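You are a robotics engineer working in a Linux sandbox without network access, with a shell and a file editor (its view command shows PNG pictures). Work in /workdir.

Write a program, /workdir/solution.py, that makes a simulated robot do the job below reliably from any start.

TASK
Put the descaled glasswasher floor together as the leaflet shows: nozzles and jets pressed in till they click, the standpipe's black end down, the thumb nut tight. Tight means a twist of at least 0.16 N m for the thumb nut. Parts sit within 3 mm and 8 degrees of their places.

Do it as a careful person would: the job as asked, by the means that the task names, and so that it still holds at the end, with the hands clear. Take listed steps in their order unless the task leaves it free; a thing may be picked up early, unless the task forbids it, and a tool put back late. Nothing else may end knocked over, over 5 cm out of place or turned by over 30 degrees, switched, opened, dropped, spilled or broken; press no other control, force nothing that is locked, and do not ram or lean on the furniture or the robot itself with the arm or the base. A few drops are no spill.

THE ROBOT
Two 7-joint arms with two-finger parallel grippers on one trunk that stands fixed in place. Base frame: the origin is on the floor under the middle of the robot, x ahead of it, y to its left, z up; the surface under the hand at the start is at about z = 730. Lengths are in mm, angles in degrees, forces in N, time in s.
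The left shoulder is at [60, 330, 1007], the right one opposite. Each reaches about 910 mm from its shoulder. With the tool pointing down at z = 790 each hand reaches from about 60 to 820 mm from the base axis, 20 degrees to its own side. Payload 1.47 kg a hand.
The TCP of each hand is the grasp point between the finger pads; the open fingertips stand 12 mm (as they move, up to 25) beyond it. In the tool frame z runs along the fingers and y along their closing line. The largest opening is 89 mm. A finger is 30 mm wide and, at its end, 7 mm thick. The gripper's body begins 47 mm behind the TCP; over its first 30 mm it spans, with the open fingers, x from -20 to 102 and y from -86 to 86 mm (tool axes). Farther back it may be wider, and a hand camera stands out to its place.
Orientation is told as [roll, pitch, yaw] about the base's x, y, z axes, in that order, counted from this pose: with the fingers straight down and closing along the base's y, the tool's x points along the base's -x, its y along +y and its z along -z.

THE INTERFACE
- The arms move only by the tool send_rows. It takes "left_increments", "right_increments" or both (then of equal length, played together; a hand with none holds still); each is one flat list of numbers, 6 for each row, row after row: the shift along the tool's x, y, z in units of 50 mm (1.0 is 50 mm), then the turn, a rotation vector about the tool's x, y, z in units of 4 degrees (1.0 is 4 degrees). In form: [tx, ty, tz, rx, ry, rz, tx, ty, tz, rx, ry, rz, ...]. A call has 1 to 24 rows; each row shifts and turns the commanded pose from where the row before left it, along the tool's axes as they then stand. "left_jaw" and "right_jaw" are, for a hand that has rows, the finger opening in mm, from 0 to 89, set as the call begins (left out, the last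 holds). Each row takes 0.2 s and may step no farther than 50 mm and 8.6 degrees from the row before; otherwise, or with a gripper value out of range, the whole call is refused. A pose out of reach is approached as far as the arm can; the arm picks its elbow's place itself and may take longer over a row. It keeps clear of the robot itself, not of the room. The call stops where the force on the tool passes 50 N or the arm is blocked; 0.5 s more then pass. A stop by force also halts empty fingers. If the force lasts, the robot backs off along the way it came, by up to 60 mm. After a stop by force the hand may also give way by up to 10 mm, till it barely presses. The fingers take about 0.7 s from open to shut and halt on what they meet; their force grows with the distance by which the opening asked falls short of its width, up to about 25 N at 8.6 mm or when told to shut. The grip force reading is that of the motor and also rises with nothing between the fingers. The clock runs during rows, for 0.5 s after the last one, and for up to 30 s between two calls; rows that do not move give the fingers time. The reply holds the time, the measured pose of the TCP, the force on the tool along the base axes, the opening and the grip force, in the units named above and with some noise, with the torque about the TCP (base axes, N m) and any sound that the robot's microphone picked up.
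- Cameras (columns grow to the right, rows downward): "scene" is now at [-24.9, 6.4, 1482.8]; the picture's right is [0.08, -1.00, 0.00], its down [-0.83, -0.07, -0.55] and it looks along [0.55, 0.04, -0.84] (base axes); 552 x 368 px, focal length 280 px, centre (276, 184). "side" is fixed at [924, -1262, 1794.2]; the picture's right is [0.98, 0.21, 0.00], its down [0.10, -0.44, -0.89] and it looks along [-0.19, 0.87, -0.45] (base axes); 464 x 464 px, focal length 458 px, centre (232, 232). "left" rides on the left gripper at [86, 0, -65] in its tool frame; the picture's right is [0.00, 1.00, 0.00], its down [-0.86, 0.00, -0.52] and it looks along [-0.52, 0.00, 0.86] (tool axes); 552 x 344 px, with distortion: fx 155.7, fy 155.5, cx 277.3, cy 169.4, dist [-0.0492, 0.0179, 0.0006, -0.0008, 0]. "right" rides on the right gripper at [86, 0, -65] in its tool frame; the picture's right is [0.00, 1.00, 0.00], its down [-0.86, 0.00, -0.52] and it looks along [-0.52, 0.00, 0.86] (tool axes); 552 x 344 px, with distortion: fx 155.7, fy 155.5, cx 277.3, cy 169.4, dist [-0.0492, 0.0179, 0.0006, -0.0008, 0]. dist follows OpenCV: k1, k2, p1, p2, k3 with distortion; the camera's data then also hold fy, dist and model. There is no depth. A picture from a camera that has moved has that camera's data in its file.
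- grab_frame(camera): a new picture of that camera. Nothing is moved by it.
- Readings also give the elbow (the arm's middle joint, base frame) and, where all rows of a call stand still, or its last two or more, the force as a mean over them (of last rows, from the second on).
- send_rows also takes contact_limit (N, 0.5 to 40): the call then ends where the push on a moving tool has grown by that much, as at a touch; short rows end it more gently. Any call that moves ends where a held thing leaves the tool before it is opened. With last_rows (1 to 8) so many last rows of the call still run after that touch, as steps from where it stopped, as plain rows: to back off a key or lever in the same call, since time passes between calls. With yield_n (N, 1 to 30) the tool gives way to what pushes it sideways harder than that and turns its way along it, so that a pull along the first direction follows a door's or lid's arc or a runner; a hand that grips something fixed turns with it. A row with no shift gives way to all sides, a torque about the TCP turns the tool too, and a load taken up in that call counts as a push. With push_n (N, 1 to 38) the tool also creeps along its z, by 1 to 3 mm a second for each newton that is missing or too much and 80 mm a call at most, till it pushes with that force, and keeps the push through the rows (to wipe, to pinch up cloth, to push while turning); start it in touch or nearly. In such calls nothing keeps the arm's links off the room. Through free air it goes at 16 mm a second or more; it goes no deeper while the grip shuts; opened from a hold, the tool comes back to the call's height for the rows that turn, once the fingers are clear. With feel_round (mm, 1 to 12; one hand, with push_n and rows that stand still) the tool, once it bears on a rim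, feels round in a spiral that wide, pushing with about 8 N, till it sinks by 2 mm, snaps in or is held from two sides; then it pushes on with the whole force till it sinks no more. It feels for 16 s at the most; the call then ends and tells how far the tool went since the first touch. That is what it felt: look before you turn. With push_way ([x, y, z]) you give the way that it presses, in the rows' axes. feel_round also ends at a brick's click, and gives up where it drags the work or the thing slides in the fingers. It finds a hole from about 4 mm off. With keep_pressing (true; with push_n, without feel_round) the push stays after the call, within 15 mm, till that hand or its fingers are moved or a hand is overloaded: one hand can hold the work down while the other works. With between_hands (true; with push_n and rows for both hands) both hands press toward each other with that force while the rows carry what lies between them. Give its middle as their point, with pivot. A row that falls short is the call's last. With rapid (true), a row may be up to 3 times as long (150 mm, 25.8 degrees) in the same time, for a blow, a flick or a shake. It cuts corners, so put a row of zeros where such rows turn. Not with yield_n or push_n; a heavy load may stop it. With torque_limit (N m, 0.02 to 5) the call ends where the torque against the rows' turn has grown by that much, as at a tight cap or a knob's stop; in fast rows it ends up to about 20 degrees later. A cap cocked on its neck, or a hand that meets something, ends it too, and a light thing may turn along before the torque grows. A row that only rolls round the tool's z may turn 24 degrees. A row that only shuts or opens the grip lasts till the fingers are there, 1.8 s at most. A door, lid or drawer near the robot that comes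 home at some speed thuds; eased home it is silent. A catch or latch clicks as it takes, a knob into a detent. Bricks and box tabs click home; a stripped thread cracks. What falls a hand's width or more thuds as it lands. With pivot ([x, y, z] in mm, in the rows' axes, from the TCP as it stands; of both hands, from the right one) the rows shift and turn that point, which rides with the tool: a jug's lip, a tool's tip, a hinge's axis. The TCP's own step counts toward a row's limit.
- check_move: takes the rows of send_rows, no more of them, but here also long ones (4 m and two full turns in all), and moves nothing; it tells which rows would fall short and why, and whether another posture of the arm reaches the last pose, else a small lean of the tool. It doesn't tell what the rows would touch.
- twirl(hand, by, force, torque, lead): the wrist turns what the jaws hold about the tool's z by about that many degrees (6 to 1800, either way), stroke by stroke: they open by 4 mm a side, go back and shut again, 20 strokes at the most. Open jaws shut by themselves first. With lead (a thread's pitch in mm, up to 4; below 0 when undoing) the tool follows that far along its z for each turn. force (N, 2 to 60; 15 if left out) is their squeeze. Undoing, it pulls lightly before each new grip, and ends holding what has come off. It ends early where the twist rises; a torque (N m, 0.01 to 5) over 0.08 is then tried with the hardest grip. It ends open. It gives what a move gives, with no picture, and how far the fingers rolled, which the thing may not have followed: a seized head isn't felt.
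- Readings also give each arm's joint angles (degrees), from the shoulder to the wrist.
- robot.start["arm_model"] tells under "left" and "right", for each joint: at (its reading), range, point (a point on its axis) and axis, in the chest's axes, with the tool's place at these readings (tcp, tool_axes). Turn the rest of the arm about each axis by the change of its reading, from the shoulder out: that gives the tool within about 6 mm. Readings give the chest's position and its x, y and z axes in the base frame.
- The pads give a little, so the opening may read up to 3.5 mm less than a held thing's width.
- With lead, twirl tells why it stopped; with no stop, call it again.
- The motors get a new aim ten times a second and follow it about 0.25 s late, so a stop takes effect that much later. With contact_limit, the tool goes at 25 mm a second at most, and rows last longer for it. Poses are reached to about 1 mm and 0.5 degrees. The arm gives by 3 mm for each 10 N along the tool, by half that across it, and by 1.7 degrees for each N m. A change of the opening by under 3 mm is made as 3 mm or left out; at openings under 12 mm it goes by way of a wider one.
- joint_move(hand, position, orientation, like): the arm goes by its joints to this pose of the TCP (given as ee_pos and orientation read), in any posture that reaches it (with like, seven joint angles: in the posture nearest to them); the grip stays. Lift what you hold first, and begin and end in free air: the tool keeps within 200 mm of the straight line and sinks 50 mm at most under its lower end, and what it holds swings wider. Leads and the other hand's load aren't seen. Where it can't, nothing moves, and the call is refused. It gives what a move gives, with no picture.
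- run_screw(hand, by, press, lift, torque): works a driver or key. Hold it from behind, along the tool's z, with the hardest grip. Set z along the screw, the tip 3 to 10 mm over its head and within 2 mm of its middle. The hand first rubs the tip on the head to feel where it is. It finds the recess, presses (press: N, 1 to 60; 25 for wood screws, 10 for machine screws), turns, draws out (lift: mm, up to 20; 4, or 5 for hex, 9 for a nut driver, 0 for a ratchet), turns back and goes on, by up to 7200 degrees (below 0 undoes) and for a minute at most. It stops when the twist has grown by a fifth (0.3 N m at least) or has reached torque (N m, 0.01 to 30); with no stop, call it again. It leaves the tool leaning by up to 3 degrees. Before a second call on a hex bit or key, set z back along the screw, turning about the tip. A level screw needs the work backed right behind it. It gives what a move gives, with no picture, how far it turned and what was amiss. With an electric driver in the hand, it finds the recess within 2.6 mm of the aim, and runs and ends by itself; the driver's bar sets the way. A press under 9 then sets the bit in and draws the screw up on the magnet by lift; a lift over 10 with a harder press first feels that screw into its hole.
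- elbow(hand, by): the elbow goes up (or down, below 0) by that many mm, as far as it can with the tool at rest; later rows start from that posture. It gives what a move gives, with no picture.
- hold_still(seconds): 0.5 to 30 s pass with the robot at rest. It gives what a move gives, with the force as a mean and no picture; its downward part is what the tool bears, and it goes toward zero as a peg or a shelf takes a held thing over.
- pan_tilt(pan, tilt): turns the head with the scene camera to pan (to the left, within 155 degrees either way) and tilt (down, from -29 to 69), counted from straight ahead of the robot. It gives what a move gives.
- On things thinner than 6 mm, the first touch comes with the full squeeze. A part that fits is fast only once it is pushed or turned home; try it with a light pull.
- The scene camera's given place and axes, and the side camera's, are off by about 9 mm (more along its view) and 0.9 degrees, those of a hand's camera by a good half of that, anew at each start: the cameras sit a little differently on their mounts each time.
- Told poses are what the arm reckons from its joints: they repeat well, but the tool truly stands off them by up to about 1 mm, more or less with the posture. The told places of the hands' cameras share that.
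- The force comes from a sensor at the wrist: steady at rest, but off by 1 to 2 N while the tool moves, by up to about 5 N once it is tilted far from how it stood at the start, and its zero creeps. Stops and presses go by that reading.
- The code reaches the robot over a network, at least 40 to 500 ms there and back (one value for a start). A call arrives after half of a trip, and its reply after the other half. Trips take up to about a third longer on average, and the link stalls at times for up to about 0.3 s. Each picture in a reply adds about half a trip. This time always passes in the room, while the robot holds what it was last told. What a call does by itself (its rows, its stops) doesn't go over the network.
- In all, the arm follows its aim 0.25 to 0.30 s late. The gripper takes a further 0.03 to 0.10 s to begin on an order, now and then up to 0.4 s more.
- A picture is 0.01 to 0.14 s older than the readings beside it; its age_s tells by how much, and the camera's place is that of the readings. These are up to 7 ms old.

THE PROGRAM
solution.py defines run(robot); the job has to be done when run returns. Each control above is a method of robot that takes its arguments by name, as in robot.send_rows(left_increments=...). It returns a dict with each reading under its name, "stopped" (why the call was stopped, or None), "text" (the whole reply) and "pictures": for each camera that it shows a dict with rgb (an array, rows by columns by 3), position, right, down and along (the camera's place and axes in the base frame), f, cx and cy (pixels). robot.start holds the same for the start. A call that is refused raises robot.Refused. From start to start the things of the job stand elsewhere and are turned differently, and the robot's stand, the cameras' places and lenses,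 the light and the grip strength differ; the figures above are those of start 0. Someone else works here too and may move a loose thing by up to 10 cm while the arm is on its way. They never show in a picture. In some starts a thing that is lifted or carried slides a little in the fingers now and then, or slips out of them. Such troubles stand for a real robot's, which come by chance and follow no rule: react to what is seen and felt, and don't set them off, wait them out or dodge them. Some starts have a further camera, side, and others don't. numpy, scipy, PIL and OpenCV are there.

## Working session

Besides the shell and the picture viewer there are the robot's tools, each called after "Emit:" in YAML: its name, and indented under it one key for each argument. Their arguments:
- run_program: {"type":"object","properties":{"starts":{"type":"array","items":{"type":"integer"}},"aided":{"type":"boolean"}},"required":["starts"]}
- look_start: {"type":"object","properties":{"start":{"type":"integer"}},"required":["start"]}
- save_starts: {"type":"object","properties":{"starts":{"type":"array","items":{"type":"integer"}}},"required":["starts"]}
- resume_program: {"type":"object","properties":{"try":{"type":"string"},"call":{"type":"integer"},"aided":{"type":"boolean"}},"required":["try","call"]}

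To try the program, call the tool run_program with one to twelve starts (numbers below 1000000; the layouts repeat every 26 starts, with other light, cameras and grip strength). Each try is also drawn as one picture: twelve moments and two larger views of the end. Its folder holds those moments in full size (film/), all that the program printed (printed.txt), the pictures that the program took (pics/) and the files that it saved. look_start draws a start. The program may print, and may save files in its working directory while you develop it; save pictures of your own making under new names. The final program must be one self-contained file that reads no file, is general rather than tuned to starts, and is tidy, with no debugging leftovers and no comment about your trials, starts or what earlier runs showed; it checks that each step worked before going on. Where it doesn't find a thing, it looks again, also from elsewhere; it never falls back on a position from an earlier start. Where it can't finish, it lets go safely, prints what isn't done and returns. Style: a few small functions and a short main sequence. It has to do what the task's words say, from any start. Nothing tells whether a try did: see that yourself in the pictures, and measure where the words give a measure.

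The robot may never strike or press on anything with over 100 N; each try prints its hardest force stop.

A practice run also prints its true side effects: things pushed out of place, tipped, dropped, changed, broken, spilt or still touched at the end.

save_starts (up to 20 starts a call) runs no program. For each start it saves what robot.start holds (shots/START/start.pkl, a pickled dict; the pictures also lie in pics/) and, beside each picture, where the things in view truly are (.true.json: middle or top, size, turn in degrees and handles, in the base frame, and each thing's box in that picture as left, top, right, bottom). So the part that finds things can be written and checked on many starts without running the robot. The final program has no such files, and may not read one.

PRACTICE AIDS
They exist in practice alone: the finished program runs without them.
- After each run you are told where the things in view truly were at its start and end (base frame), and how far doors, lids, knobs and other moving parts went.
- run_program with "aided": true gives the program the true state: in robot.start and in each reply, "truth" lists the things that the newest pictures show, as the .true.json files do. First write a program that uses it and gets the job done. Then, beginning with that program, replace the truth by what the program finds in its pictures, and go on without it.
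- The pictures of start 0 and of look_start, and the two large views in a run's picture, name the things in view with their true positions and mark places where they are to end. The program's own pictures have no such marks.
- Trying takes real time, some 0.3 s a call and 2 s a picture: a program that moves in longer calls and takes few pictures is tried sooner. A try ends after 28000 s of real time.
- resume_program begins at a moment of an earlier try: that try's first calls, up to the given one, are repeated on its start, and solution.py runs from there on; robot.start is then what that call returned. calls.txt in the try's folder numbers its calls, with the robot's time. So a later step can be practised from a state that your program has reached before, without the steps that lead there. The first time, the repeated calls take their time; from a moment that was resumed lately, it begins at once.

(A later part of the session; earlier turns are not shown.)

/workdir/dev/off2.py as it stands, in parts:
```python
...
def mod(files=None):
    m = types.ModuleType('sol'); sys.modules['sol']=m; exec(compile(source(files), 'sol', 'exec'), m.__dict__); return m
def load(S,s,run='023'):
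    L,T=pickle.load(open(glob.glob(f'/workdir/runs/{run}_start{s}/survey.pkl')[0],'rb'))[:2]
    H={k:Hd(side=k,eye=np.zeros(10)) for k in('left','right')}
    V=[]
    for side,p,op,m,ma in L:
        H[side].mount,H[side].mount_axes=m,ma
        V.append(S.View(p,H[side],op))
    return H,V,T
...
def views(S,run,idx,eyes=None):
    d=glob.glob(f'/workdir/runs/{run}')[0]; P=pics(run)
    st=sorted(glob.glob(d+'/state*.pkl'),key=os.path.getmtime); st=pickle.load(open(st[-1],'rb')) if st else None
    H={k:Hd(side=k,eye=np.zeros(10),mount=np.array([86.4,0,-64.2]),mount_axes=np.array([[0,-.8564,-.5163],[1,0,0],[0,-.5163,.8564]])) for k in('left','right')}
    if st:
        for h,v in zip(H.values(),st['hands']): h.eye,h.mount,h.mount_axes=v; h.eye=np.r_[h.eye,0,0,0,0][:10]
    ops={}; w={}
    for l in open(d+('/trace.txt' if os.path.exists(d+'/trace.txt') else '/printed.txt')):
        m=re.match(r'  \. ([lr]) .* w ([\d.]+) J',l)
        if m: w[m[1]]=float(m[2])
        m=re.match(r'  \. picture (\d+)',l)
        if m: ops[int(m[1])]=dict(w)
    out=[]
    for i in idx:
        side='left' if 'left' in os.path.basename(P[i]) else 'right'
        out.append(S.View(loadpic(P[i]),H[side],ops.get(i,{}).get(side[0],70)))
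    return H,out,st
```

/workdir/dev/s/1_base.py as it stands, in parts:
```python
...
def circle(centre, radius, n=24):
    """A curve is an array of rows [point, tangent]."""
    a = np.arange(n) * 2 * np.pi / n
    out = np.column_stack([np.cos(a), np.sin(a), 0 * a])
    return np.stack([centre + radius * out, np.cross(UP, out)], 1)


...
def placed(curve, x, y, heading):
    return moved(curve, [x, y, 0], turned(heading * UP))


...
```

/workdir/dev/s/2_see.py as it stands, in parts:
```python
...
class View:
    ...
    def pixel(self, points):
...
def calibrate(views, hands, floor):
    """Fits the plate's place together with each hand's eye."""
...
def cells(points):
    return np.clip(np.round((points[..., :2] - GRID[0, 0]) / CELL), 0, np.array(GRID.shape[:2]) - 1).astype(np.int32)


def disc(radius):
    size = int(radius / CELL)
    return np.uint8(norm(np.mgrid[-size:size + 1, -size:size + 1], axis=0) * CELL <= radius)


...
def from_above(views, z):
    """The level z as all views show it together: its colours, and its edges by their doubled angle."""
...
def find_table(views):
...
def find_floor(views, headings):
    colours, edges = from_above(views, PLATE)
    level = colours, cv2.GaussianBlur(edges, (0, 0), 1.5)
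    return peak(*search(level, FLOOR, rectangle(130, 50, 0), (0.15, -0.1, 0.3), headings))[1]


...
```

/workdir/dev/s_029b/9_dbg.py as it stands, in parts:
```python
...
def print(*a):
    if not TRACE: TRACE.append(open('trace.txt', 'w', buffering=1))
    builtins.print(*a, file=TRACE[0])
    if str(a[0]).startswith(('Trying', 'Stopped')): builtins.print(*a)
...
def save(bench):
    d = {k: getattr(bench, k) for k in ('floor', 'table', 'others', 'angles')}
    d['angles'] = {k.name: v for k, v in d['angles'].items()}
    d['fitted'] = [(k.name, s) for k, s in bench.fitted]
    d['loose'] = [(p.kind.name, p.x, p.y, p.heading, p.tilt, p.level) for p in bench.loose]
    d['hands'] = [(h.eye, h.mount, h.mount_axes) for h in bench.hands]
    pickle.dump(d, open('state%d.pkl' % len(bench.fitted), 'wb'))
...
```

Emit:
run_program:
  starts: [17,18,30,32,21,22,23,24,25,27,33,6]

```text
start 17: the program ran to its end; ended at 1412 s after 832 calls; force stops 0; side effects: none; picture: runs/030_start17/film.png
truly, at the start (base frame, mm): glasswasher floor middle [556.0, 8.0, 799.0], turned -87.0 degrees; filter cup middle [408.0, -264.0, 750.0], turned 98.0 degrees; strainer lid middle [615.0, -224.0, 741.0], turned -38.0 degrees; filter cup middle [695.0, -490.0, 750.0], turned 179.0 degrees; strainer lid middle [642.0, -376.0, 741.0], turned 70.0 degrees; standpipe middle [442.0, -447.0, 759.0], turned -31.0 degrees; bearing bush middle [557.0, -423.0, 737.0], turned 44.0 degrees; wash arm middle [534.0, 226.0, 739.0], turned 0.0 degrees; spacer middle [456.0, -191.0, 737.0], turned -6.0 degrees; rinse arm middle [594.0, 292.0, 738.0], turned 0.0 degrees; thrust washer middle [417.0, -359.0, 734.0], turned 55.0 degrees; wash nozzle middle [734.0, 379.0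, 739.0], turned 80.0 degrees; wash nozzle middle [676.0, 460.0, 740.0], turned 59.0 degrees; wash nozzle middle [423.0, 389.0, 740.0], turned 84.0 degrees; wash nozzle middle [514.0, 490.0, 740.0], turned -20.0 degrees; rinse jet middle [620.0, 452.0, 737.0], turned 39.0 degrees
truly, at the end (base frame, mm): glasswasher floor middle [556.0, 8.0, 799.0], turned -87.0 degrees; filter cup middle [466.0, 105.0, 757.0], turned 127.0 degrees; strainer lid middle [476.0, -95.0, 781.0], turned -22.0 degrees; filter cup middle [475.0, -96.0, 757.0], turned -136.0 degrees; strainer lid middle [466.0, 105.0, 781.0], turned 115.0 degrees; standpipe middle [645.0, -78.0, 766.0], turned 15.0 degrees; bearing bush middle [556.0, 8.0, 792.0], turned 104.0 degrees; wash arm middle [556.0, 9.0, 809.0], turned -86.0 degrees; spacer middle [556.0, 9.0, 825.0], turned -18.0 degrees; rinse arm middle [556.0, 8.0, 840.0], turned 2.0 degrees; thrust washer middle [555.0, 8.0, 853.0], turned 68.0 degrees; wash nozzle middle [564.0, -106.0, 816.0], turned 174.0 degrees; wash nozzle middle [551.0, 69.0, 816.0], turned 63.0 degrees; wash nozzle middle [560.0, -51.0, 816.0], turned 87.0 degrees; rinse jet middle [668.0, 12.0, 847.0], turned -177.0 degrees; rinse jet middle [611.0, 10.0, 847.0], turned 117.0 degrees
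Trying again: stopped in row 2 (right hand): the held thing left the tool; the commanded pose is now the measured one
Trying again: the jet slipped out of the fingers

start 18: the program ran to its end; ended at 1423 s after 757 calls; force stops 0; side effects: none; picture: runs/030_start18/film.png
truly, at the start (base frame, mm): glasswasher floor middle [538.0, -96.0, 799.0], turned -84.0 degrees; filter cup middle [581.0, -450.0, 750.0], turned 111.0 degrees; strainer lid middle [478.0, -329.0, 741.0], turned -2.0 degrees; filter cup middle [559.0, -567.0, 750.0], turned -141.0 degrees; strainer lid middle [699.0, -394.0, 741.0], turned 170.0 degrees; standpipe middle [456.0, -399.0, 759.0], turned -118.0 degrees; bearing bush middle [730.0, -323.0, 737.0], turned -151.0 degrees; wash arm middle [565.0, 107.0, 739.0], turned 0.0 degrees; spacer middle [471.0, -580.0, 737.0], turned 104.0 degrees; rinse arm middle [516.0, 172.0, 738.0], turned 3.0 degrees; thrust washer middle [379.0, -474.0, 734.0], turned -26.0 degrees; wash nozzle middle [733.0, 333.0, 740.0], turned 77.0 degrees; wash nozzle middle [597.0, 357.0, 740.0], turned -152.0 degrees; wash nozzle middle [540.0, 405.0, 740.0], turned -134.0 degrees; wash nozzle middle [730.0, 394.0, 740.0], turned -23.0 degrees; rinse jet middle [407.0, 234.0, 737.0], turned 116.0 degrees
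truly, at the end (base frame, mm): glasswasher floor middle [538.0, -95.0, 799.0], turned -84.0 degrees; filter cup middle [465.0, -203.0, 757.0], turned 141.0 degrees; strainer lid middle [465.0, -203.0, 781.0], turned 12.0 degrees; filter cup middle [444.0, -5.0, 757.0], turned -62.0 degrees; strainer lid middle [444.0, -4.0, 781.0], turned -145.0 degrees; standpipe middle [633.0, -176.0, 766.0], turned -89.0 degrees; bearing bush middle [539.0, -95.0, 792.0], turned -135.0 degrees; wash arm middle [538.0, -95.0, 809.0], turned 95.0 degrees; spacer middle [538.0, -95.0, 825.0], turned 169.0 degrees; rinse arm middle [539.0, -96.0, 840.0], turned 5.0 degrees; thrust washer middle [538.0, -95.0, 853.0], turned 4.0 degrees; wash nozzle middle [528.0, 19.0, 816.0], turned 80.0 degrees; wash nozzle middle [543.0, -155.0, 816.0], turned 139.0 degrees; wash nozzle middle [533.0, -36.0, 816.0], turned -145.0 degrees; wash nozzle middle [547.0, -210.0, 816.0], turned -17.0 degrees; rinse jet middle [650.0, -86.0, 847.0], turned -167.0 degrees

start 30: the program ran to its end; ended at 1529 s after 788 calls; force stops 0; side effects: none; picture: runs/030_start30/film.png
truly, at the start (base frame, mm): glasswasher floor middle [550.0, -40.0, 799.0], turned -89.0 degrees; filter cup middle [623.0, -343.0, 750.0], turned 109.0 degrees; strainer lid middle [726.0, -505.0, 741.0], turned 150.0 degrees; filter cup middle [569.0, -260.0, 750.0], turned 9.0 degrees; strainer lid middle [519.0, -521.0, 741.0], turned -102.0 degrees; standpipe middle [791.0, -425.0, 759.0], turned 8.0 degrees; bearing bush middle [441.0, -265.0, 737.0], turned 180.0 degrees; wash arm middle [536.0, 159.0, 739.0], turned 1.0 degrees; spacer middle [471.0, -422.0, 737.0], turned 119.0 degrees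; rinse arm middle [565.0, 233.0, 738.0], turned 0.0 degrees; thrust washer middle [588.0, -414.0, 734.0], turned 12.0 degrees; wash nozzle middle [401.0, 276.0, 740.0], turned -114.0 degrees; wash nozzle middle [366.0, 54.0, 740.0], turned -33.0 degrees; wash nozzle middle [742.0, -14.0, 740.0], turned -71.0 degrees; wash nozzle middle [761.0, 398.0, 740.0], turned -61.0 degrees; rinse jet middle [807.0, 382.0, 737.0], turned -26.0 degrees
truly, at the end (base frame, mm): glasswasher floor middle [550.0, -40.0, 799.0], turned -89.0 degrees; filter cup middle [463.0, 57.0, 757.0], turned 150.0 degrees; strainer lid middle [469.0, -142.0, 781.0], turned -164.0 degrees; filter cup middle [468.0, -143.0, 757.0], turned 24.0 degrees; strainer lid middle [463.0, 56.0, 781.0], turned -33.0 degrees; standpipe middle [638.0, -128.0, 766.0], turned 23.0 degrees; bearing bush middle [550.0, -40.0, 792.0], turned -162.0 degrees; wash arm middle [550.0, -40.0, 809.0], turned -90.0 degrees; spacer middle [550.0, -40.0, 825.0], turned 165.0 degrees; rinse arm middle [550.0, -41.0, 840.0], turned 0.0 degrees; thrust washer middle [551.0, -41.0, 853.0], turned 41.0 degrees; wash nozzle middle [550.0, 20.0, 816.0], turned -101.0 degrees; wash nozzle middle [550.0, -100.0, 816.0], turned -39.0 degrees; wash nozzle middle [550.0, -155.0, 816.0], turned -60.0 degrees; rinse jet middle [605.0, -41.0, 847.0], turned -152.0 degrees; rinse jet middle [438.0, -40.0, 847.0], turned 178.0 degrees

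start 32: the program ran to its end; ended at 1540 s after 877 calls; force stops 0; side effects: none; picture: runs/030_start32/film.png
truly, at the start (base frame, mm): glasswasher floor middle [503.0, 5.0, 799.0], turned 3.0 degrees; filter cup middle [492.0, -470.0, 750.0], turned 176.0 degrees; strainer lid middle [440.0, -342.0, 741.0], turned 145.0 degrees; filter cup middle [649.0, -256.0, 750.0], turned 133.0 degrees; strainer lid middle [729.0, -385.0, 741.0], turned -150.0 degrees; standpipe middle [453.0, -234.0, 759.0], turned 59.0 degrees; bearing bush middle [375.0, -245.0, 737.0], turned -156.0 degrees; wash arm middle [544.0, 206.0, 739.0], turned 6.0 degrees; spacer middle [666.0, -185.0, 737.0], turned -177.0 degrees; rinse arm middle [509.0, 278.0, 738.0], turned 0.0 degrees; thrust washer middle [356.0, -364.0, 734.0], turned -50.0 degrees; wash nozzle middle [452.0, 470.0, 740.0], turned 66.0 degrees; wash nozzle middle [721.0, 458.0, 740.0], turned 179.0 degrees; wash nozzle middle [499.0, 322.0, 740.0], turned -82.0 degrees; wash nozzle middle [502.0, 502.0, 740.0], turned 101.0 degrees; rinse jet middle [328.0, 412.0, 737.0], turned -153.0 degrees
truly, at the end (base frame, mm): glasswasher floor middle [502.0, 4.0, 799.0], turned 2.0 degrees; filter cup middle [606.0, -78.0, 757.0], turned -138.0 degrees; strainer lid middle [606.0, -79.0, 781.0], turned 175.0 degrees; filter cup middle [406.0, -85.0, 757.0], turned 164.0 degrees; strainer lid middle [407.0, -84.0, 781.0], turned -121.0 degrees; standpipe middle [589.0, 92.0, 766.0], turned 30.0 degrees; bearing bush middle [502.0, 4.0, 792.0], turned -117.0 degrees; wash arm middle [502.0, 4.0, 809.0], turned 2.0 degrees; spacer middle [502.0, 4.0, 825.0], turned -167.0 degrees; rinse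 arm middle [502.0, 4.0, 840.0], turned -86.0 degrees; thrust washer middle [503.0, 3.0, 853.0], turned -17.0 degrees; wash nozzle middle [442.0, 2.0, 816.0], turned 157.0 degrees; wash nozzle middle [387.0, 1.0, 816.0], turned -104.0 degrees; wash nozzle middle [563.0, 6.0, 816.0], turned 100.0 degrees; wash nozzle middle [618.0, 7.0, 816.0], turned 178.0 degrees; rinse jet middle [506.0, -51.0, 847.0], turned -180.0 degrees
Trying again: the standpipe is not where it was
Trying again: the jet slipped out of the fingers

start 21: the program ran to its end; ended at 1768 s after 931 calls; force stops 0; side effects: none; picture: runs/030_start21/film.png
truly, at the start (base frame, mm): glasswasher floor middle [615.0, -150.0, 799.0], turned -90.0 degrees; filter cup middle [681.0, -545.0, 750.0], turned -1.0 degrees; strainer lid middle [522.0, -487.0, 741.0], turned 167.0 degrees; filter cup middle [543.0, -377.0, 750.0], turned -65.0 degrees; strainer lid middle [638.0, -399.0, 741.0], turned 80.0 degrees; standpipe middle [587.0, -684.0, 759.0], turned -1.0 degrees; bearing bush middle [667.0, -485.0, 737.0], turned -97.0 degrees; wash arm middle [557.0, 59.0, 739.0], turned -178.0 degrees; spacer middle [447.0, -334.0, 737.0], turned -29.0 degrees; rinse arm middle [615.0, 133.0, 738.0], turned 0.0 degrees; thrust washer middle [531.0, -597.0, 734.0], turned 134.0 degrees; wash nozzle middle [493.0, 349.0, 740.0], turned 149.0 degrees; wash nozzle middle [607.0, 322.0, 740.0], turned -62.0 degrees; rinse jet middle [593.0, 387.0, 737.0], turned 82.0 degrees; rinse jet middle [555.0, 177.0, 737.0], turned -162.0 degrees; rinse jet middle [439.0, 134.0, 737.0], turned 176.0 degrees
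truly, at the end (base frame, mm): glasswasher floor middle [615.0, -150.0, 799.0], turned -90.0 degrees; filter cup middle [530.0, -50.0, 757.0], turned 45.0 degrees; strainer lid middle [530.0, -50.0, 781.0], turned -148.0 degrees; filter cup middle [530.0, -250.0, 757.0], turned -49.0 degrees; strainer lid middle [530.0, -250.0, 781.0], turned 112.0 degrees; standpipe middle [700.0, -241.0, 766.0], turned 45.0 degrees; bearing bush middle [615.0, -150.0, 792.0], turned -64.0 degrees; wash arm middle [614.0, -150.0, 809.0], turned -91.0 degrees; spacer middle [615.0, -150.0, 825.0], turned -43.0 degrees; rinse arm middle [615.0, -150.0, 840.0], turned -1.0 degrees; thrust washer middle [615.0, -150.0, 853.0], turned 165.0 degrees; wash nozzle middle [613.0, -265.0, 816.0], turned 179.0 degrees; rinse jet middle [670.0, -151.0, 847.0], turned 174.0 degrees; rinse jet middle [503.0, -148.0, 847.0], turned -155.0 degrees; rinse jet middle [560.0, -149.0, 847.0], turned -154.0 degrees; thumb nut middle [615.0, -150.0, 866.0], turned 98.0 degrees
Trying again: the strainer lid does not go down
Trying again: the fingers missed the strainer lid
Trying again: the fingers met something at the jet

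start 22: the program ran to its end; ended at 1283 s after 736 calls; force stops 0; side effects: none; picture: runs/030_start22/film.png
truly, at the start (base frame, mm): glasswasher floor middle [444.0, -74.0, 799.0], turned 93.0 degrees; filter cup middle [433.0, -302.0, 750.0], turned -166.0 degrees; strainer lid middle [542.0, -407.0, 741.0], turned 94.0 degrees; filter cup middle [296.0, -369.0, 750.0], turned -65.0 degrees; strainer lid middle [655.0, -240.0, 741.0], turned -148.0 degrees; standpipe middle [538.0, -325.0, 759.0], turned -26.0 degrees; bearing bush middle [386.0, -474.0, 737.0], turned 171.0 degrees; wash arm middle [559.0, 158.0, 739.0], turned -7.0 degrees; spacer middle [567.0, -556.0, 737.0], turned -56.0 degrees; rinse arm middle [465.0, 233.0, 738.0], turned 0.0 degrees; thrust washer middle [623.0, -376.0, 734.0], turned -150.0 degrees; wash nozzle middle [575.0, 397.0, 740.0], turned -170.0 degrees; wash nozzle middle [292.0, 365.0, 740.0], turned -84.0 degrees; wash nozzle middle [314.0, 277.0, 740.0], turned -172.0 degrees; wash nozzle middle [571.0, 490.0, 740.0], turned -37.0 degrees; rinse jet middle [448.0, 494.0, 737.0], turned 30.0 degrees
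truly, at the end (base frame, mm): glasswasher floor middle [444.0, -73.0, 799.0], turned 93.0 degrees; filter cup middle [535.0, -168.0, 757.0], turned -150.0 degrees; strainer lid middle [534.0, -167.0, 781.0], turned 124.0 degrees; filter cup middle [523.0, 32.0, 757.0], turned -1.0 degrees; strainer lid middle [522.0, 32.0, 781.0], turned -163.0 degrees; standpipe middle [354.0, 11.0, 766.0], turned 30.0 degrees; bearing bush middle [444.0, -73.0, 792.0], turned -104.0 degrees; wash arm middle [444.0, -73.0, 809.0], turned -86.0 degrees; spacer middle [444.0, -73.0, 825.0], turned 10.0 degrees; rinse arm middle [444.0, -73.0, 840.0], turned 1.0 degrees; thrust washer middle [444.0, -73.0, 853.0], turned -136.0 degrees; wash nozzle middle [453.0, -188.0, 816.0], turned -45.0 degrees; wash nozzle middle [449.0, -133.0, 816.0], turned -48.0 degrees; wash nozzle middle [440.0, -14.0, 816.0], turned 161.0 degrees; wash nozzle middle [436.0, 41.0, 816.0], turned 134.0 degrees; rinse jet middle [499.0, -71.0, 847.0], turned 176.0 degrees

start 23: the program ran to its end; ended at 1525 s after 854 calls; force stops 0; side effects: none; picture: runs/030_start23/film.png
truly, at the start (base frame, mm): glasswasher floor middle [659.0, -38.0, 799.0], turned -89.0 degrees; filter cup middle [590.0, -267.0, 750.0], turned 12.0 degrees; strainer lid middle [731.0, -332.0, 741.0], turned -98.0 degrees; filter cup middle [518.0, -379.0, 750.0], turned 49.0 degrees; strainer lid middle [631.0, -541.0, 741.0], turned -27.0 degrees; standpipe middle [485.0, -505.0, 759.0], turned -103.0 degrees; bearing bush middle [714.0, -232.0, 737.0], turned -154.0 degrees; wash arm middle [579.0, 163.0, 739.0], turned 4.0 degrees; spacer middle [714.0, -490.0, 737.0], turned 121.0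 degrees; rinse arm middle [615.0, 233.0, 738.0], turned 0.0 degrees; thrust washer middle [626.0, -342.0, 734.0], turned -170.0 degrees; wash nozzle middle [463.0, -30.0, 740.0], turned -52.0 degrees; wash nozzle middle [858.0, 386.0, 740.0], turned -18.0 degrees; wash nozzle middle [647.0, 274.0, 740.0], turned -81.0 degrees; wash nozzle middle [783.0, 331.0, 740.0], turned -41.0 degrees; rinse jet middle [451.0, 253.0, 737.0], turned 169.0 degrees
truly, at the end (base frame, mm): glasswasher floor middle [659.0, -38.0, 799.0], turned -89.0 degrees; filter cup middle [572.0, 60.0, 757.0], turned 37.0 degrees; strainer lid middle [576.0, -140.0, 781.0], turned -83.0 degrees; filter cup middle [576.0, -139.0, 757.0], turned 64.0 degrees; strainer lid middle [572.0, 60.0, 781.0], turned 7.0 degrees; standpipe middle [746.0, -127.0, 766.0], turned -72.0 degrees; bearing bush middle [659.0, -38.0, 792.0], turned 159.0 degrees; wash arm middle [659.0, -38.0, 809.0], turned 90.0 degrees; rinse arm middle [659.0, -39.0, 840.0], turned -1.0 degrees; thrust washer middle [659.0, -38.0, 853.0], turned -154.0 degrees; wash nozzle middle [658.0, -153.0, 816.0], turned -81.0 degrees; wash nozzle middle [659.0, 22.0, 816.0], turned -7.0 degrees; wash nozzle middle [659.0, -98.0, 816.0], turned -169.0 degrees; rinse jet middle [714.0, -40.0, 847.0], turned 176.0 degrees; rinse jet middle [547.0, -36.0, 847.0], turned -139.0 degrees; rinse jet middle [771.0, -42.0, 847.0], turned -132.0 degrees
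Trying again: the strainer lid does not go down

start 24: the program ran to its end; ended at 1719 s after 827 calls; force stops 0; side effects: none; picture: runs/030_start24/film.png
truly, at the start (base frame, mm): glasswasher floor middle [615.0, 45.0, 799.0], turned -91.0 degrees; filter cup middle [509.0, -350.0, 750.0], turned 85.0 degrees; strainer lid middle [595.0, -406.0, 741.0], turned 133.0 degrees; filter cup middle [488.0, -263.0, 750.0], turned -177.0 degrees; strainer lid middle [726.0, -424.0, 741.0], turned 99.0 degrees; standpipe middle [548.0, -282.0, 759.0], turned 87.0 degrees; bearing bush middle [700.0, -172.0, 737.0], turned -89.0 degrees; wash arm middle [623.0, 252.0, 739.0], turned -6.0 degrees; spacer middle [799.0, -287.0, 737.0], turned 9.0 degrees; rinse arm middle [636.0, 339.0, 738.0], turned 3.0 degrees; thrust washer middle [437.0, -111.0, 734.0], turned -151.0 degrees; wash nozzle middle [516.0, 517.0, 740.0], turned 178.0 degrees; wash nozzle middle [444.0, 292.0, 740.0], turned 138.0 degrees; wash nozzle middle [641.0, 562.0, 740.0], turned 159.0 degrees; rinse jet middle [446.0, 409.0, 737.0], turned 121.0 degrees; rinse jet middle [484.0, 574.0, 737.0], turned 149.0 degrees
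truly, at the end (base frame, mm): glasswasher floor middle [615.0, 45.0, 799.0], turned -91.0 degrees; filter cup middle [528.0, -52.0, 757.0], turned 115.0 degrees; strainer lid middle [527.0, -53.0, 781.0], turned 179.0 degrees; filter cup middle [533.0, 147.0, 757.0], turned -147.0 degrees; strainer lid middle [532.0, 147.0, 781.0], turned 159.0 degrees; standpipe middle [699.0, -47.0, 766.0], turned 116.0 degrees; bearing bush middle [616.0, 45.0, 792.0], turned -62.0 degrees; wash arm middle [615.0, 45.0, 809.0], turned -90.0 degrees; spacer middle [615.0, 45.0, 825.0], turned 58.0 degrees; rinse arm middle [615.0, 45.0, 840.0], turned -2.0 degrees; thrust washer middle [615.0, 45.0, 853.0], turned -166.0 degrees; wash nozzle middle [616.0, 105.0, 816.0], turned 178.0 degrees; wash nozzle middle [616.0, 160.0, 816.0], turned 137.0 degrees; wash nozzle middle [615.0, -15.0, 816.0], turned -150.0 degrees; wash nozzle middle [615.0, -70.0, 816.0], turned 145.0 degrees; rinse jet middle [670.0, 43.0, 847.0], turned -170.0 degrees
Trying again: the fingers missed the jet

start 25: the program ran to its end; ended at 1146 s after 559 calls; force stops 0; side effects: none; picture: runs/030_start25/film.png
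truly, at the start (base frame, mm): glasswasher floor middle [564.0, -84.0, 799.0], turned 94.0 degrees; filter cup middle [483.0, -337.0, 750.0], turned -96.0 degrees; strainer lid middle [613.0, -332.0, 741.0], turned 138.0 degrees; filter cup middle [481.0, -544.0, 750.0], turned -33.0 degrees; strainer lid middle [594.0, -504.0, 741.0], turned -154.0 degrees; standpipe middle [520.0, -461.0, 759.0], turned 146.0 degrees; bearing bush middle [785.0, -195.0, 737.0], turned 165.0 degrees; wash arm middle [563.0, 146.0, 739.0], turned -5.0 degrees; spacer middle [697.0, -308.0, 737.0], turned -178.0 degrees; rinse arm middle [754.0, 237.0, 738.0], turned -172.0 degrees; thrust washer middle [450.0, -452.0, 734.0], turned -24.0 degrees; wash nozzle middle [441.0, 313.0, 740.0], turned -65.0 degrees; wash nozzle middle [677.0, 475.0, 740.0], turned 61.0 degrees; wash nozzle middle [623.0, 419.0, 740.0], turned 91.0 degrees; wash nozzle middle [784.0, 361.0, 740.0], turned 135.0 degrees; rinse jet middle [468.0, 411.0, 737.0], turned 168.0 degrees
truly, at the end (base frame, mm): glasswasher floor middle [564.0, -84.0, 799.0], turned 94.0 degrees; filter cup middle [656.0, -178.0, 757.0], turned -90.0 degrees; strainer lid middle [613.0, -332.0, 741.0], turned 138.0 degrees; filter cup middle [642.0, 22.0, 757.0], turned 25.0 degrees; strainer lid middle [594.0, -504.0, 741.0], turned -154.0 degrees; standpipe middle [473.0, 0.0, 766.0], turned -149.0 degrees; bearing bush middle [785.0, -195.0, 737.0], turned 165.0 degrees; wash arm middle [563.0, 146.0, 739.0], turned -5.0 degrees; spacer middle [697.0, -308.0, 737.0], turned -178.0 degrees; rinse arm middle [754.0, 237.0, 738.0], turned -172.0 degrees; thrust washer middle [450.0, -452.0, 734.0], turned -24.0 degrees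; wash nozzle middle [441.0, 313.0, 740.0], turned -65.0 degrees; wash nozzle middle [623.0, 419.0, 740.0], turned 91.0 degrees; wash nozzle middle [784.0, 361.0, 740.0], turned 135.0 degrees; rinse jet middle [468.0, 411.0, 737.0], turned 168.0 degrees; rinse jet middle [485.0, 249.0, 737.0], turned -50.0 degrees
Trying again: there is no clear way
Trying again: there is no clear way
Trying again: the floor plate is not where it was
Trying again: the filter cup is not where it was
Trying again: the strainer lid is not where it was
Trying again: the strainer lid is not where it was
Trying again: the strainer lid is not where it was
Trying again: the strainer lid is not where it was
Trying again: the strainer lid is not where it was
Trying again: the strainer lid is not where it was
Trying again: the strainer lid is not where it was
Trying again: the strainer lid is not where it was
Stopped, as the strainer lid gave too much trouble. Not fitted: strainer lid, strainer lid, bush, wash arm, nozzle, nozzle, nozzle, nozzle, spacer, rinse arm, jet, jet, jet, jet, washer, thumb nut

start 27: the program ran to its end; ended at 1577 s after 796 calls; force stops 0; side effects: none; picture: runs/030_start27/film.png
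truly, at the start (base frame, mm): glasswasher floor middle [615.0, 50.0, 799.0], turned -90.0 degrees; filter cup middle [512.0, -177.0, 750.0], turned 142.0 degrees; strainer lid middle [747.0, -227.0, 741.0], turned 22.0 degrees; filter cup middle [601.0, -165.0, 750.0], turned 7.0 degrees; strainer lid middle [638.0, -349.0, 741.0], turned 43.0 degrees; standpipe middle [675.0, -452.0, 759.0], turned 82.0 degrees; bearing bush middle [432.0, -98.0, 737.0], turned -155.0 degrees; wash arm middle [576.0, 264.0, 739.0], turned -2.0 degrees; spacer middle [774.0, -134.0, 737.0], turned 13.0 degrees; rinse arm middle [615.0, 333.0, 738.0], turned 0.0 degrees; thrust washer middle [763.0, -425.0, 734.0], turned 155.0 degrees; wash nozzle middle [488.0, 517.0, 740.0], turned 75.0 degrees; wash nozzle middle [744.0, 542.0, 740.0], turned 85.0 degrees; wash nozzle middle [766.0, 452.0, 740.0], turned 18.0 degrees; rinse jet middle [533.0, 499.0, 737.0], turned 126.0 degrees; rinse jet middle [621.0, 571.0, 737.0], turned 35.0 degrees
truly, at the end (base frame, mm): glasswasher floor middle [615.0, 50.0, 799.0], turned -90.0 degrees; filter cup middle [530.0, 150.0, 757.0], turned 174.0 degrees; strainer lid middle [530.0, 150.0, 781.0], turned 52.0 degrees; filter cup middle [530.0, -50.0, 757.0], turned 20.0 degrees; strainer lid middle [530.0, -51.0, 781.0], turned 73.0 degrees; standpipe middle [700.0, -40.0, 766.0], turned 105.0 degrees; wash arm middle [616.0, 50.0, 809.0], turned -90.0 degrees; rinse arm middle [615.0, 49.0, 840.0], turned -1.0 degrees; wash nozzle middle [616.0, -10.0, 816.0], turned -115.0 degrees; wash nozzle middle [615.0, 110.0, 816.0], turned 60.0 degrees; wash nozzle middle [615.0, 165.0, 816.0], turned 69.0 degrees; wash nozzle middle [617.0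, -65.0, 816.0], turned 4.0 degrees; rinse jet middle [670.0, 48.0, 847.0], turned -168.0 degrees; rinse jet middle [727.0, 47.0, 847.0], turned -179.0 degrees; rinse jet middle [503.0, 51.0, 847.0], turned -173.0 degrees; rinse jet middle [560.0, 50.0, 847.0], turned -175.0 degrees
Trying again: the standpipe is not where it was

start 33: the program ran to its end; ended at 1543 s after 838 calls; force stops 0; side effects: none; picture: runs/030_start33/film.png
truly, at the start (base frame, mm): glasswasher floor middle [694.0, -11.0, 799.0], turned -175.0 degrees; filter cup middle [613.0, -255.0, 750.0], turned -177.0 degrees; strainer lid middle [461.0, -444.0, 741.0], turned -5.0 degrees; filter cup middle [805.0, -217.0, 750.0], turned 45.0 degrees; strainer lid middle [600.0, -380.0, 741.0], turned 167.0 degrees; standpipe middle [548.0, -278.0, 759.0], turned -154.0 degrees; bearing bush middle [864.0, -440.0, 737.0], turned -70.0 degrees; wash arm middle [642.0, 209.0, 739.0], turned -5.0 degrees; spacer middle [707.0, -245.0, 737.0], turned 0.0 degrees; rinse arm middle [601.0, 292.0, 738.0], turned 3.0 degrees; thrust washer middle [523.0, -204.0, 734.0], turned 169.0 degrees; wash nozzle middle [669.0, 475.0, 740.0], turned -151.0 degrees; wash nozzle middle [498.0, 502.0, 740.0], turned 3.0 degrees; wash nozzle middle [593.0, 534.0, 740.0], turned -74.0 degrees; rinse jet middle [444.0, 360.0, 737.0], turned 149.0 degrees; rinse jet middle [459.0, 453.0, 737.0], turned -70.0 degrees
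truly, at the end (base frame, mm): glasswasher floor middle [694.0, -11.0, 799.0], turned -175.0 degrees; filter cup middle [587.0, 66.0, 757.0], turned -163.0 degrees; strainer lid middle [588.0, 66.0, 781.0], turned 40.0 degrees; filter cup middle [786.0, 83.0, 757.0], turned 60.0 degrees; strainer lid middle [787.0, 83.0, 781.0], turned -163.0 degrees; standpipe middle [612.0, -103.0, 766.0], turned -150.0 degrees; bearing bush middle [694.0, -11.0, 792.0], turned -22.0 degrees; wash arm middle [694.0, -11.0, 809.0], turned 4.0 degrees; spacer middle [693.0, -10.0, 825.0], turned 6.0 degrees; rinse arm middle [694.0, -10.0, 840.0], turned -84.0 degrees; thrust washer middle [694.0, -10.0, 853.0], turned -175.0 degrees; wash nozzle middle [579.0, -19.0, 816.0], turned -73.0 degrees; wash nozzle middle [634.0, -15.0, 816.0], turned 177.0 degrees; wash nozzle middle [809.0, -3.0, 816.0], turned 38.0 degrees; wash nozzle middle [754.0, -7.0, 816.0], turned 7.0 degrees; rinse jet middle [700.0, -65.0, 847.0], turned 89.0 degrees
Trying again: out of reach
Trying again: out of reach

start 6: the program ran to its end; ended at 1605 s after 859 calls; force stops 0; side effects: none; picture: runs/030_start6/film.png
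truly, at the start (base frame, mm): glasswasher floor middle [503.0, 5.0, 799.0], turned 3.0 degrees; filter cup middle [492.0, -470.0, 750.0], turned 176.0 degrees; strainer lid middle [440.0, -342.0, 741.0], turned 145.0 degrees; filter cup middle [649.0, -256.0, 750.0], turned 133.0 degrees; strainer lid middle [729.0, -385.0, 741.0], turned -150.0 degrees; standpipe middle [453.0, -234.0, 759.0], turned 59.0 degrees; bearing bush middle [375.0, -245.0, 737.0], turned -156.0 degrees; wash arm middle [544.0, 206.0, 739.0], turned 6.0 degrees; spacer middle [666.0, -185.0, 737.0], turned -177.0 degrees; rinse arm middle [509.0, 278.0, 738.0], turned 0.0 degrees; thrust washer middle [356.0, -364.0, 734.0], turned -50.0 degrees; wash nozzle middle [452.0, 470.0, 740.0], turned 66.0 degrees; wash nozzle middle [721.0, 458.0, 740.0], turned 179.0 degrees; wash nozzle middle [499.0, 322.0, 740.0], turned -82.0 degrees; wash nozzle middle [502.0, 502.0, 740.0], turned 101.0 degrees; rinse jet middle [328.0, 412.0, 737.0], turned -153.0 degrees
truly, at the end (base frame, mm): glasswasher floor middle [503.0, 5.0, 799.0], turned 3.0 degrees; filter cup middle [607.0, -75.0, 757.0], turned -138.0 degrees; strainer lid middle [606.0, -75.0, 781.0], turned 174.0 degrees; filter cup middle [406.0, -85.0, 757.0], turned 172.0 degrees; strainer lid middle [407.0, -85.0, 781.0], turned -110.0 degrees; standpipe middle [589.0, 94.0, 766.0], turned 90.0 degrees; bearing bush middle [503.0, 5.0, 792.0], turned -123.0 degrees; wash arm middle [503.0, 5.0, 809.0], turned 2.0 degrees; spacer middle [502.0, 5.0, 825.0], turned -178.0 degrees; rinse arm middle [502.0, 4.0, 840.0], turned -87.0 degrees; thrust washer middle [503.0, 5.0, 853.0], turned -19.0 degrees; wash nozzle middle [443.0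, 3.0, 816.0], turned 156.0 degrees; wash nozzle middle [618.0, 9.0, 816.0], turned -104.0 degrees; wash nozzle middle [563.0, 7.0, 816.0], turned 101.0 degrees; wash nozzle middle [388.0, 1.0, 816.0], turned 177.0 degrees; rinse jet middle [506.0, -50.0, 847.0], turned 107.0 degrees
Trying again: the fingers missed the jet
Trying again: the fingers missed the jet
```

```bash
cd /workdir/dev; grep -v "^  \. [lr]\|picture" ../runs/030_start25/trace.txt | cut -c1-330 | head -48
```

```text
LEAF [ 418.  -174.     0.5] 0.3
  WAY 0 0 0
  WAY 125 175 0
Trying again: there is no clear way
  WAY 0 0 0
LEAF [406.   40.    0.5] 0.3
  WAY 25 125 0
  WAY 125 150 0
Trying again: there is no clear way
  WAY 0 0 0
LEAF [858.  -68.   -2.5] 0.26
  WAY 0 0 0
  WAY 0 0 0
  WAY 0 0 0
  WAY 0 0 0
  WAY 0 0 0
  WAY 0 0 0
  WAY 0 0 0
  WAY 0 0 0
  WAY 0 0 0
CAL [568.13 -83.96  93.83  -0.55   7.43   5.6   -0.82   0.06  -0.33   0.05   3.94  -0.85  -2.46  -1.3   -7.68  -0.14   0.01   0.14  -0.22  -0.06   0.29] [0.91 0.95 0.9  0.88 0.5  0.45 0.38 0.4 ] [0.67 0.19 0.55 0.23]
LEAF [850.  -72.   -2.5] 0.39
RACK [612. 334.   0.] 0.58
STOCK 19 of 19 arm(566,144) 0.52/0.24 arm(750,234) 0.43/0.19 jet(472,414) 0.59/0.03 nozzle(444,312) 0.58/0.08 washer(450,-454) 0.54/0.04 cup(486,-336) 0.50/0.17 bush(778,-196) 0.47/0.08 spacer(694,-306) 0.46/0.12 standpipe(518,-462) 0.45/0.15 nozzle(790,360) 0.38/0.08 lid(614,-330) 0.37/0.04 nozzle(628,418) 0.36/0.08 jet(486,250
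  WAY 0 25 0
  LOCATE standpipe 0 [ 520.92 -461.29   -0.  ] [0.64] 730.0
PLANS [np.float64(0.0)]
PLAN standpipe 0 right lean 0 h 345 gap 16 0.0 (np.float64(0.0), 0, (90, 85), 45)
  WAY 0 0 0
  LOCATE standpipe 0 [ 518.77 -460.61   -0.  ] [0.53] 730.0
  WAY 50 0 0
  HELD standpipe [-1.25  0.49] [0.49]
  FLOOR [-2.03 -1.83 -0.04] [0.3]
Trying again: the floor plate is not where it was
SET DOWN 560.0 -390.0 0
  WAY 0 0 0
  WAY 50 0 0
REFLOOR [-1.14  0.15 -0.15] [0.   0.   0.83 0.   0.24 0.22]
  WAY 0 0 0
  WAY 0 0 0
  WAY 0 0 0
  WAY 0 0 0
  WAY 0 0 0
  WAY 0 0 0
  WAY 0 0 0
LEAF [848.  -78.   -2.5] 0.46
RACK [612. 334.   0.] 0.65
STOCK 19 of 19 arm(566,146) 0.58/0.25 arm(758,238) 0.58/0.22 standpipe(562,-394) 0.69/0.23 jet(472,414) 0.68/0.03 washer(452,-454) 0.67/0.04 cup(484,-342) 0.62/0.20 bush(782,-192) 0.57/0.08 nut(842,-364) 0.56/0.18 nozzle(444,312) 0.54/0.10 jet(486,252) 0.51/0.03 nozzle(790,362) 0.47/0.10 nozzle(624,418) 0.46/0.10 jet(790,-10) 0.
```

View /workdir/runs/030_start25/film.png

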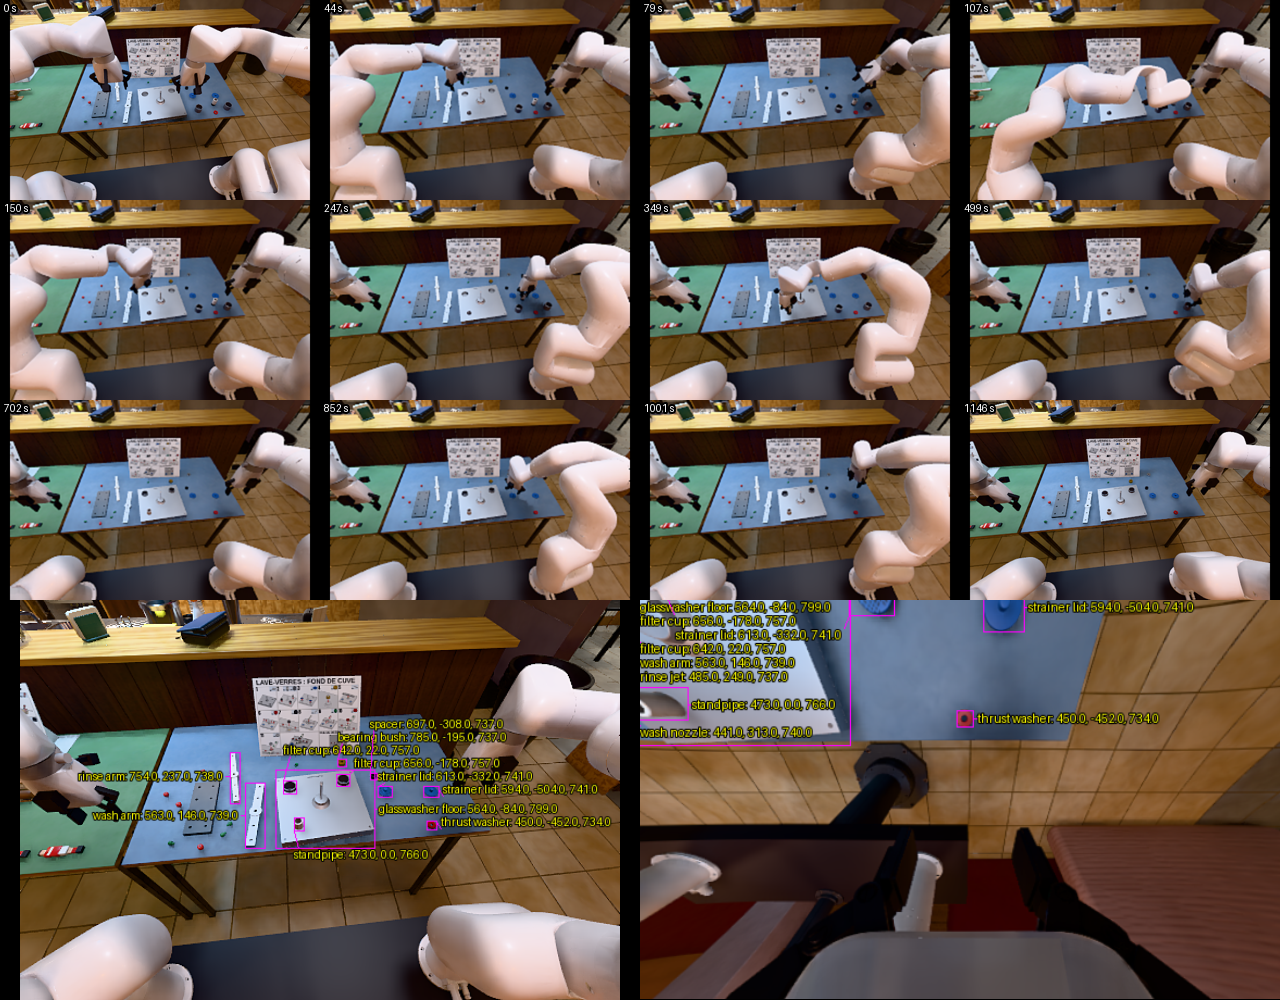

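```bash
cd /workdir/dev; sed -i 's/np.zeros(10)/np.zeros(9)/g; s/; h.eye=np.r_\[h.eye,0,0,0,0\]\[:10\]/; h.eye=np.r_[h.eye,0,0][:9]/' off2.py; grep -n "picture\|LEAF\|CAL\|Trying" ../runs/030_start25/trace.txt | head -42 | awk -F: '{print $2 $3}' | cut -c1-30 | tr '\n' ';'; cat > t32.py <<'E'
from off2 import *
from PIL import Image
import cv2
S=mod(); S.print=print
run=sys.argv[1]; idx=eval(sys.argv[2])
H,V,st=views(S,run,idx)
for h in H.values(): h.eye=np.zeros(9)
table=S.find_table(V); floor=S.find_floor(V,range(0,180,3)); print(floor)
col,ed=S.from_above(V,S.TABLE+2)
im=np.dstack([col[...,0]+col[...,2],col[...,2],col[...,1]+col[...,2]]); im=(np.exp(np.clip(im,-3,1))*120).clip(0,255).astype('uint8').copy()
im[cv2.morphologyEx(table,cv2.MORPH_GRADIENT,S.disc(2))>0]=(255,0,0)
im[tuple(S.cells(S.placed(S.FLOOR,*floor)[:,0]).T)]=(255,255,0)
os.remove('/tmp/a.png'); Image.fromarray(im[::-1,::-1]).resize((1125,645)).save('/tmp/a.png')
E
python3 t32.py 030_start25 "range(6)"
```

```text
  . picture 0;  . picture 1;  . picture 2;  . picture 3;  . picture 4;  . picture 5;LEAF [ 418.  -174.     0.5] 0.;  . picture 6;  . picture 7;Trying again there is no clear;  . picture 8;  . picture 9;  . picture 10;  . picture 11;  . picture 12;  . picture 13;LEAF [406.   40.    0.5] 0.3;  . picture 14;  . picture 15;Trying again there is no clear;  . picture 16;  . picture 17;  . picture 18;  . picture 19;  . picture 20;  . picture 21;LEAF [858.  -68.   -2.5] 0.26;  . picture 22;  . picture 23;  . picture 24;  . picture 25;  . picture 26;  . picture 27;  . picture 28;  . picture 29;CAL [568.13 -83.96  93.83  -0.;LEAF [850.  -72.   -2.5] 0.39;  . picture 30;  . picture 31;  . picture 32;Trying again the floor plate i;  . picture 33;[562. -94.  93.]
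```

View /tmp/a.png

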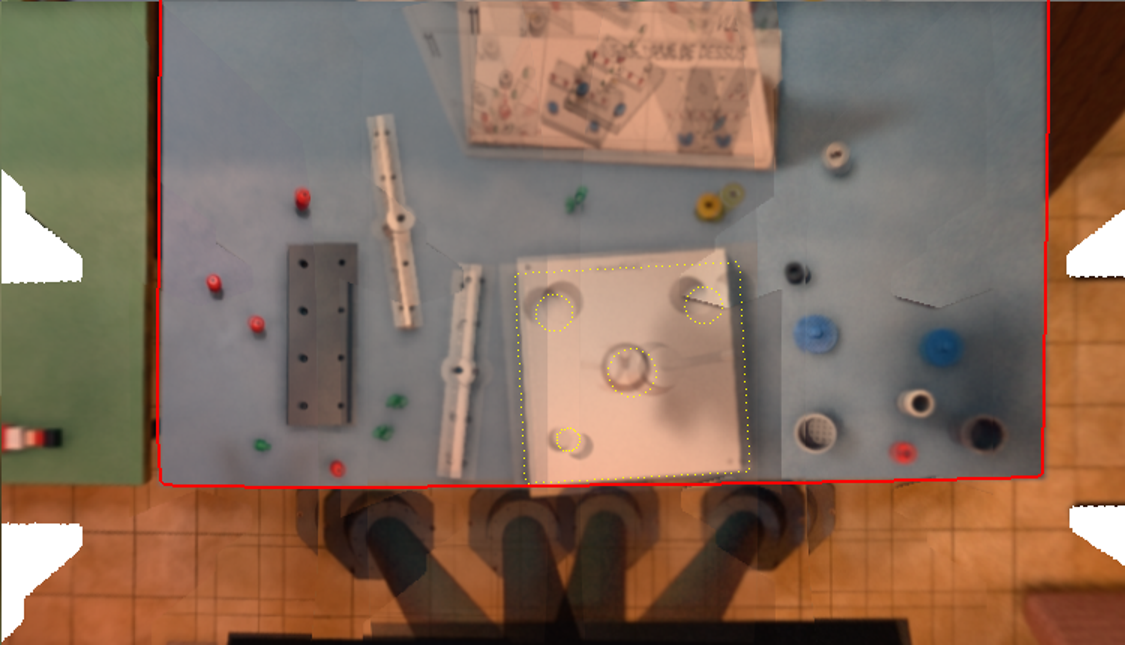

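```bash
cd /workdir/dev; cat > t33.py <<'E'
from off2 import *
from PIL import Image
import cv2
S=mod(); S.print=print
run=sys.argv[1]; idx=eval(sys.argv[2])
H,V,st=views(S,run,idx); hands=list(H.values())
f0=S.find_floor(V,range(0,180,3))
for h in hands: h.eye=np.zeros(9)
f0=S.find_floor(V,range(0,180,3)); print(f0)
def draw(v,floor,c,im):
    for q in v.pixel(S.placed(S.FLOOR,*floor)[:,0]): cv2.circle(im,tuple(np.round(q).astype(int)),1,c,-1)
ims=[v.rgb.clip(0,255).astype('uint8').copy() for v in V]
floor=S.calibrate(V,hands,f0)
for v,im in zip(V,ims): draw(v,floor,(255,255,0),im)
ims=[im[:270,120:430] for im in ims]
os.remove('/tmp/a.png'); Image.fromarray(np.vstack([np.hstack(ims[:4]),np.hstack(ims[4:])])).save('/tmp/a.png')
E
python3 t33.py 030_start25 "range(22,30)"
```

```text
[574. -84.  93.]
CAL [567.72 -83.41  93.84  -0.6    7.47   5.6   -0.81   0.06  -0.33   0.05   3.52  -0.29  -2.44  -1.2   -8.37  -0.11   0.01   0.15  -0.21  -0.07   0.85] [0.93 0.95 0.95 0.88 0.52 0.44 0.39 0.39] [0.68 0.2  0.55 0.24]
```

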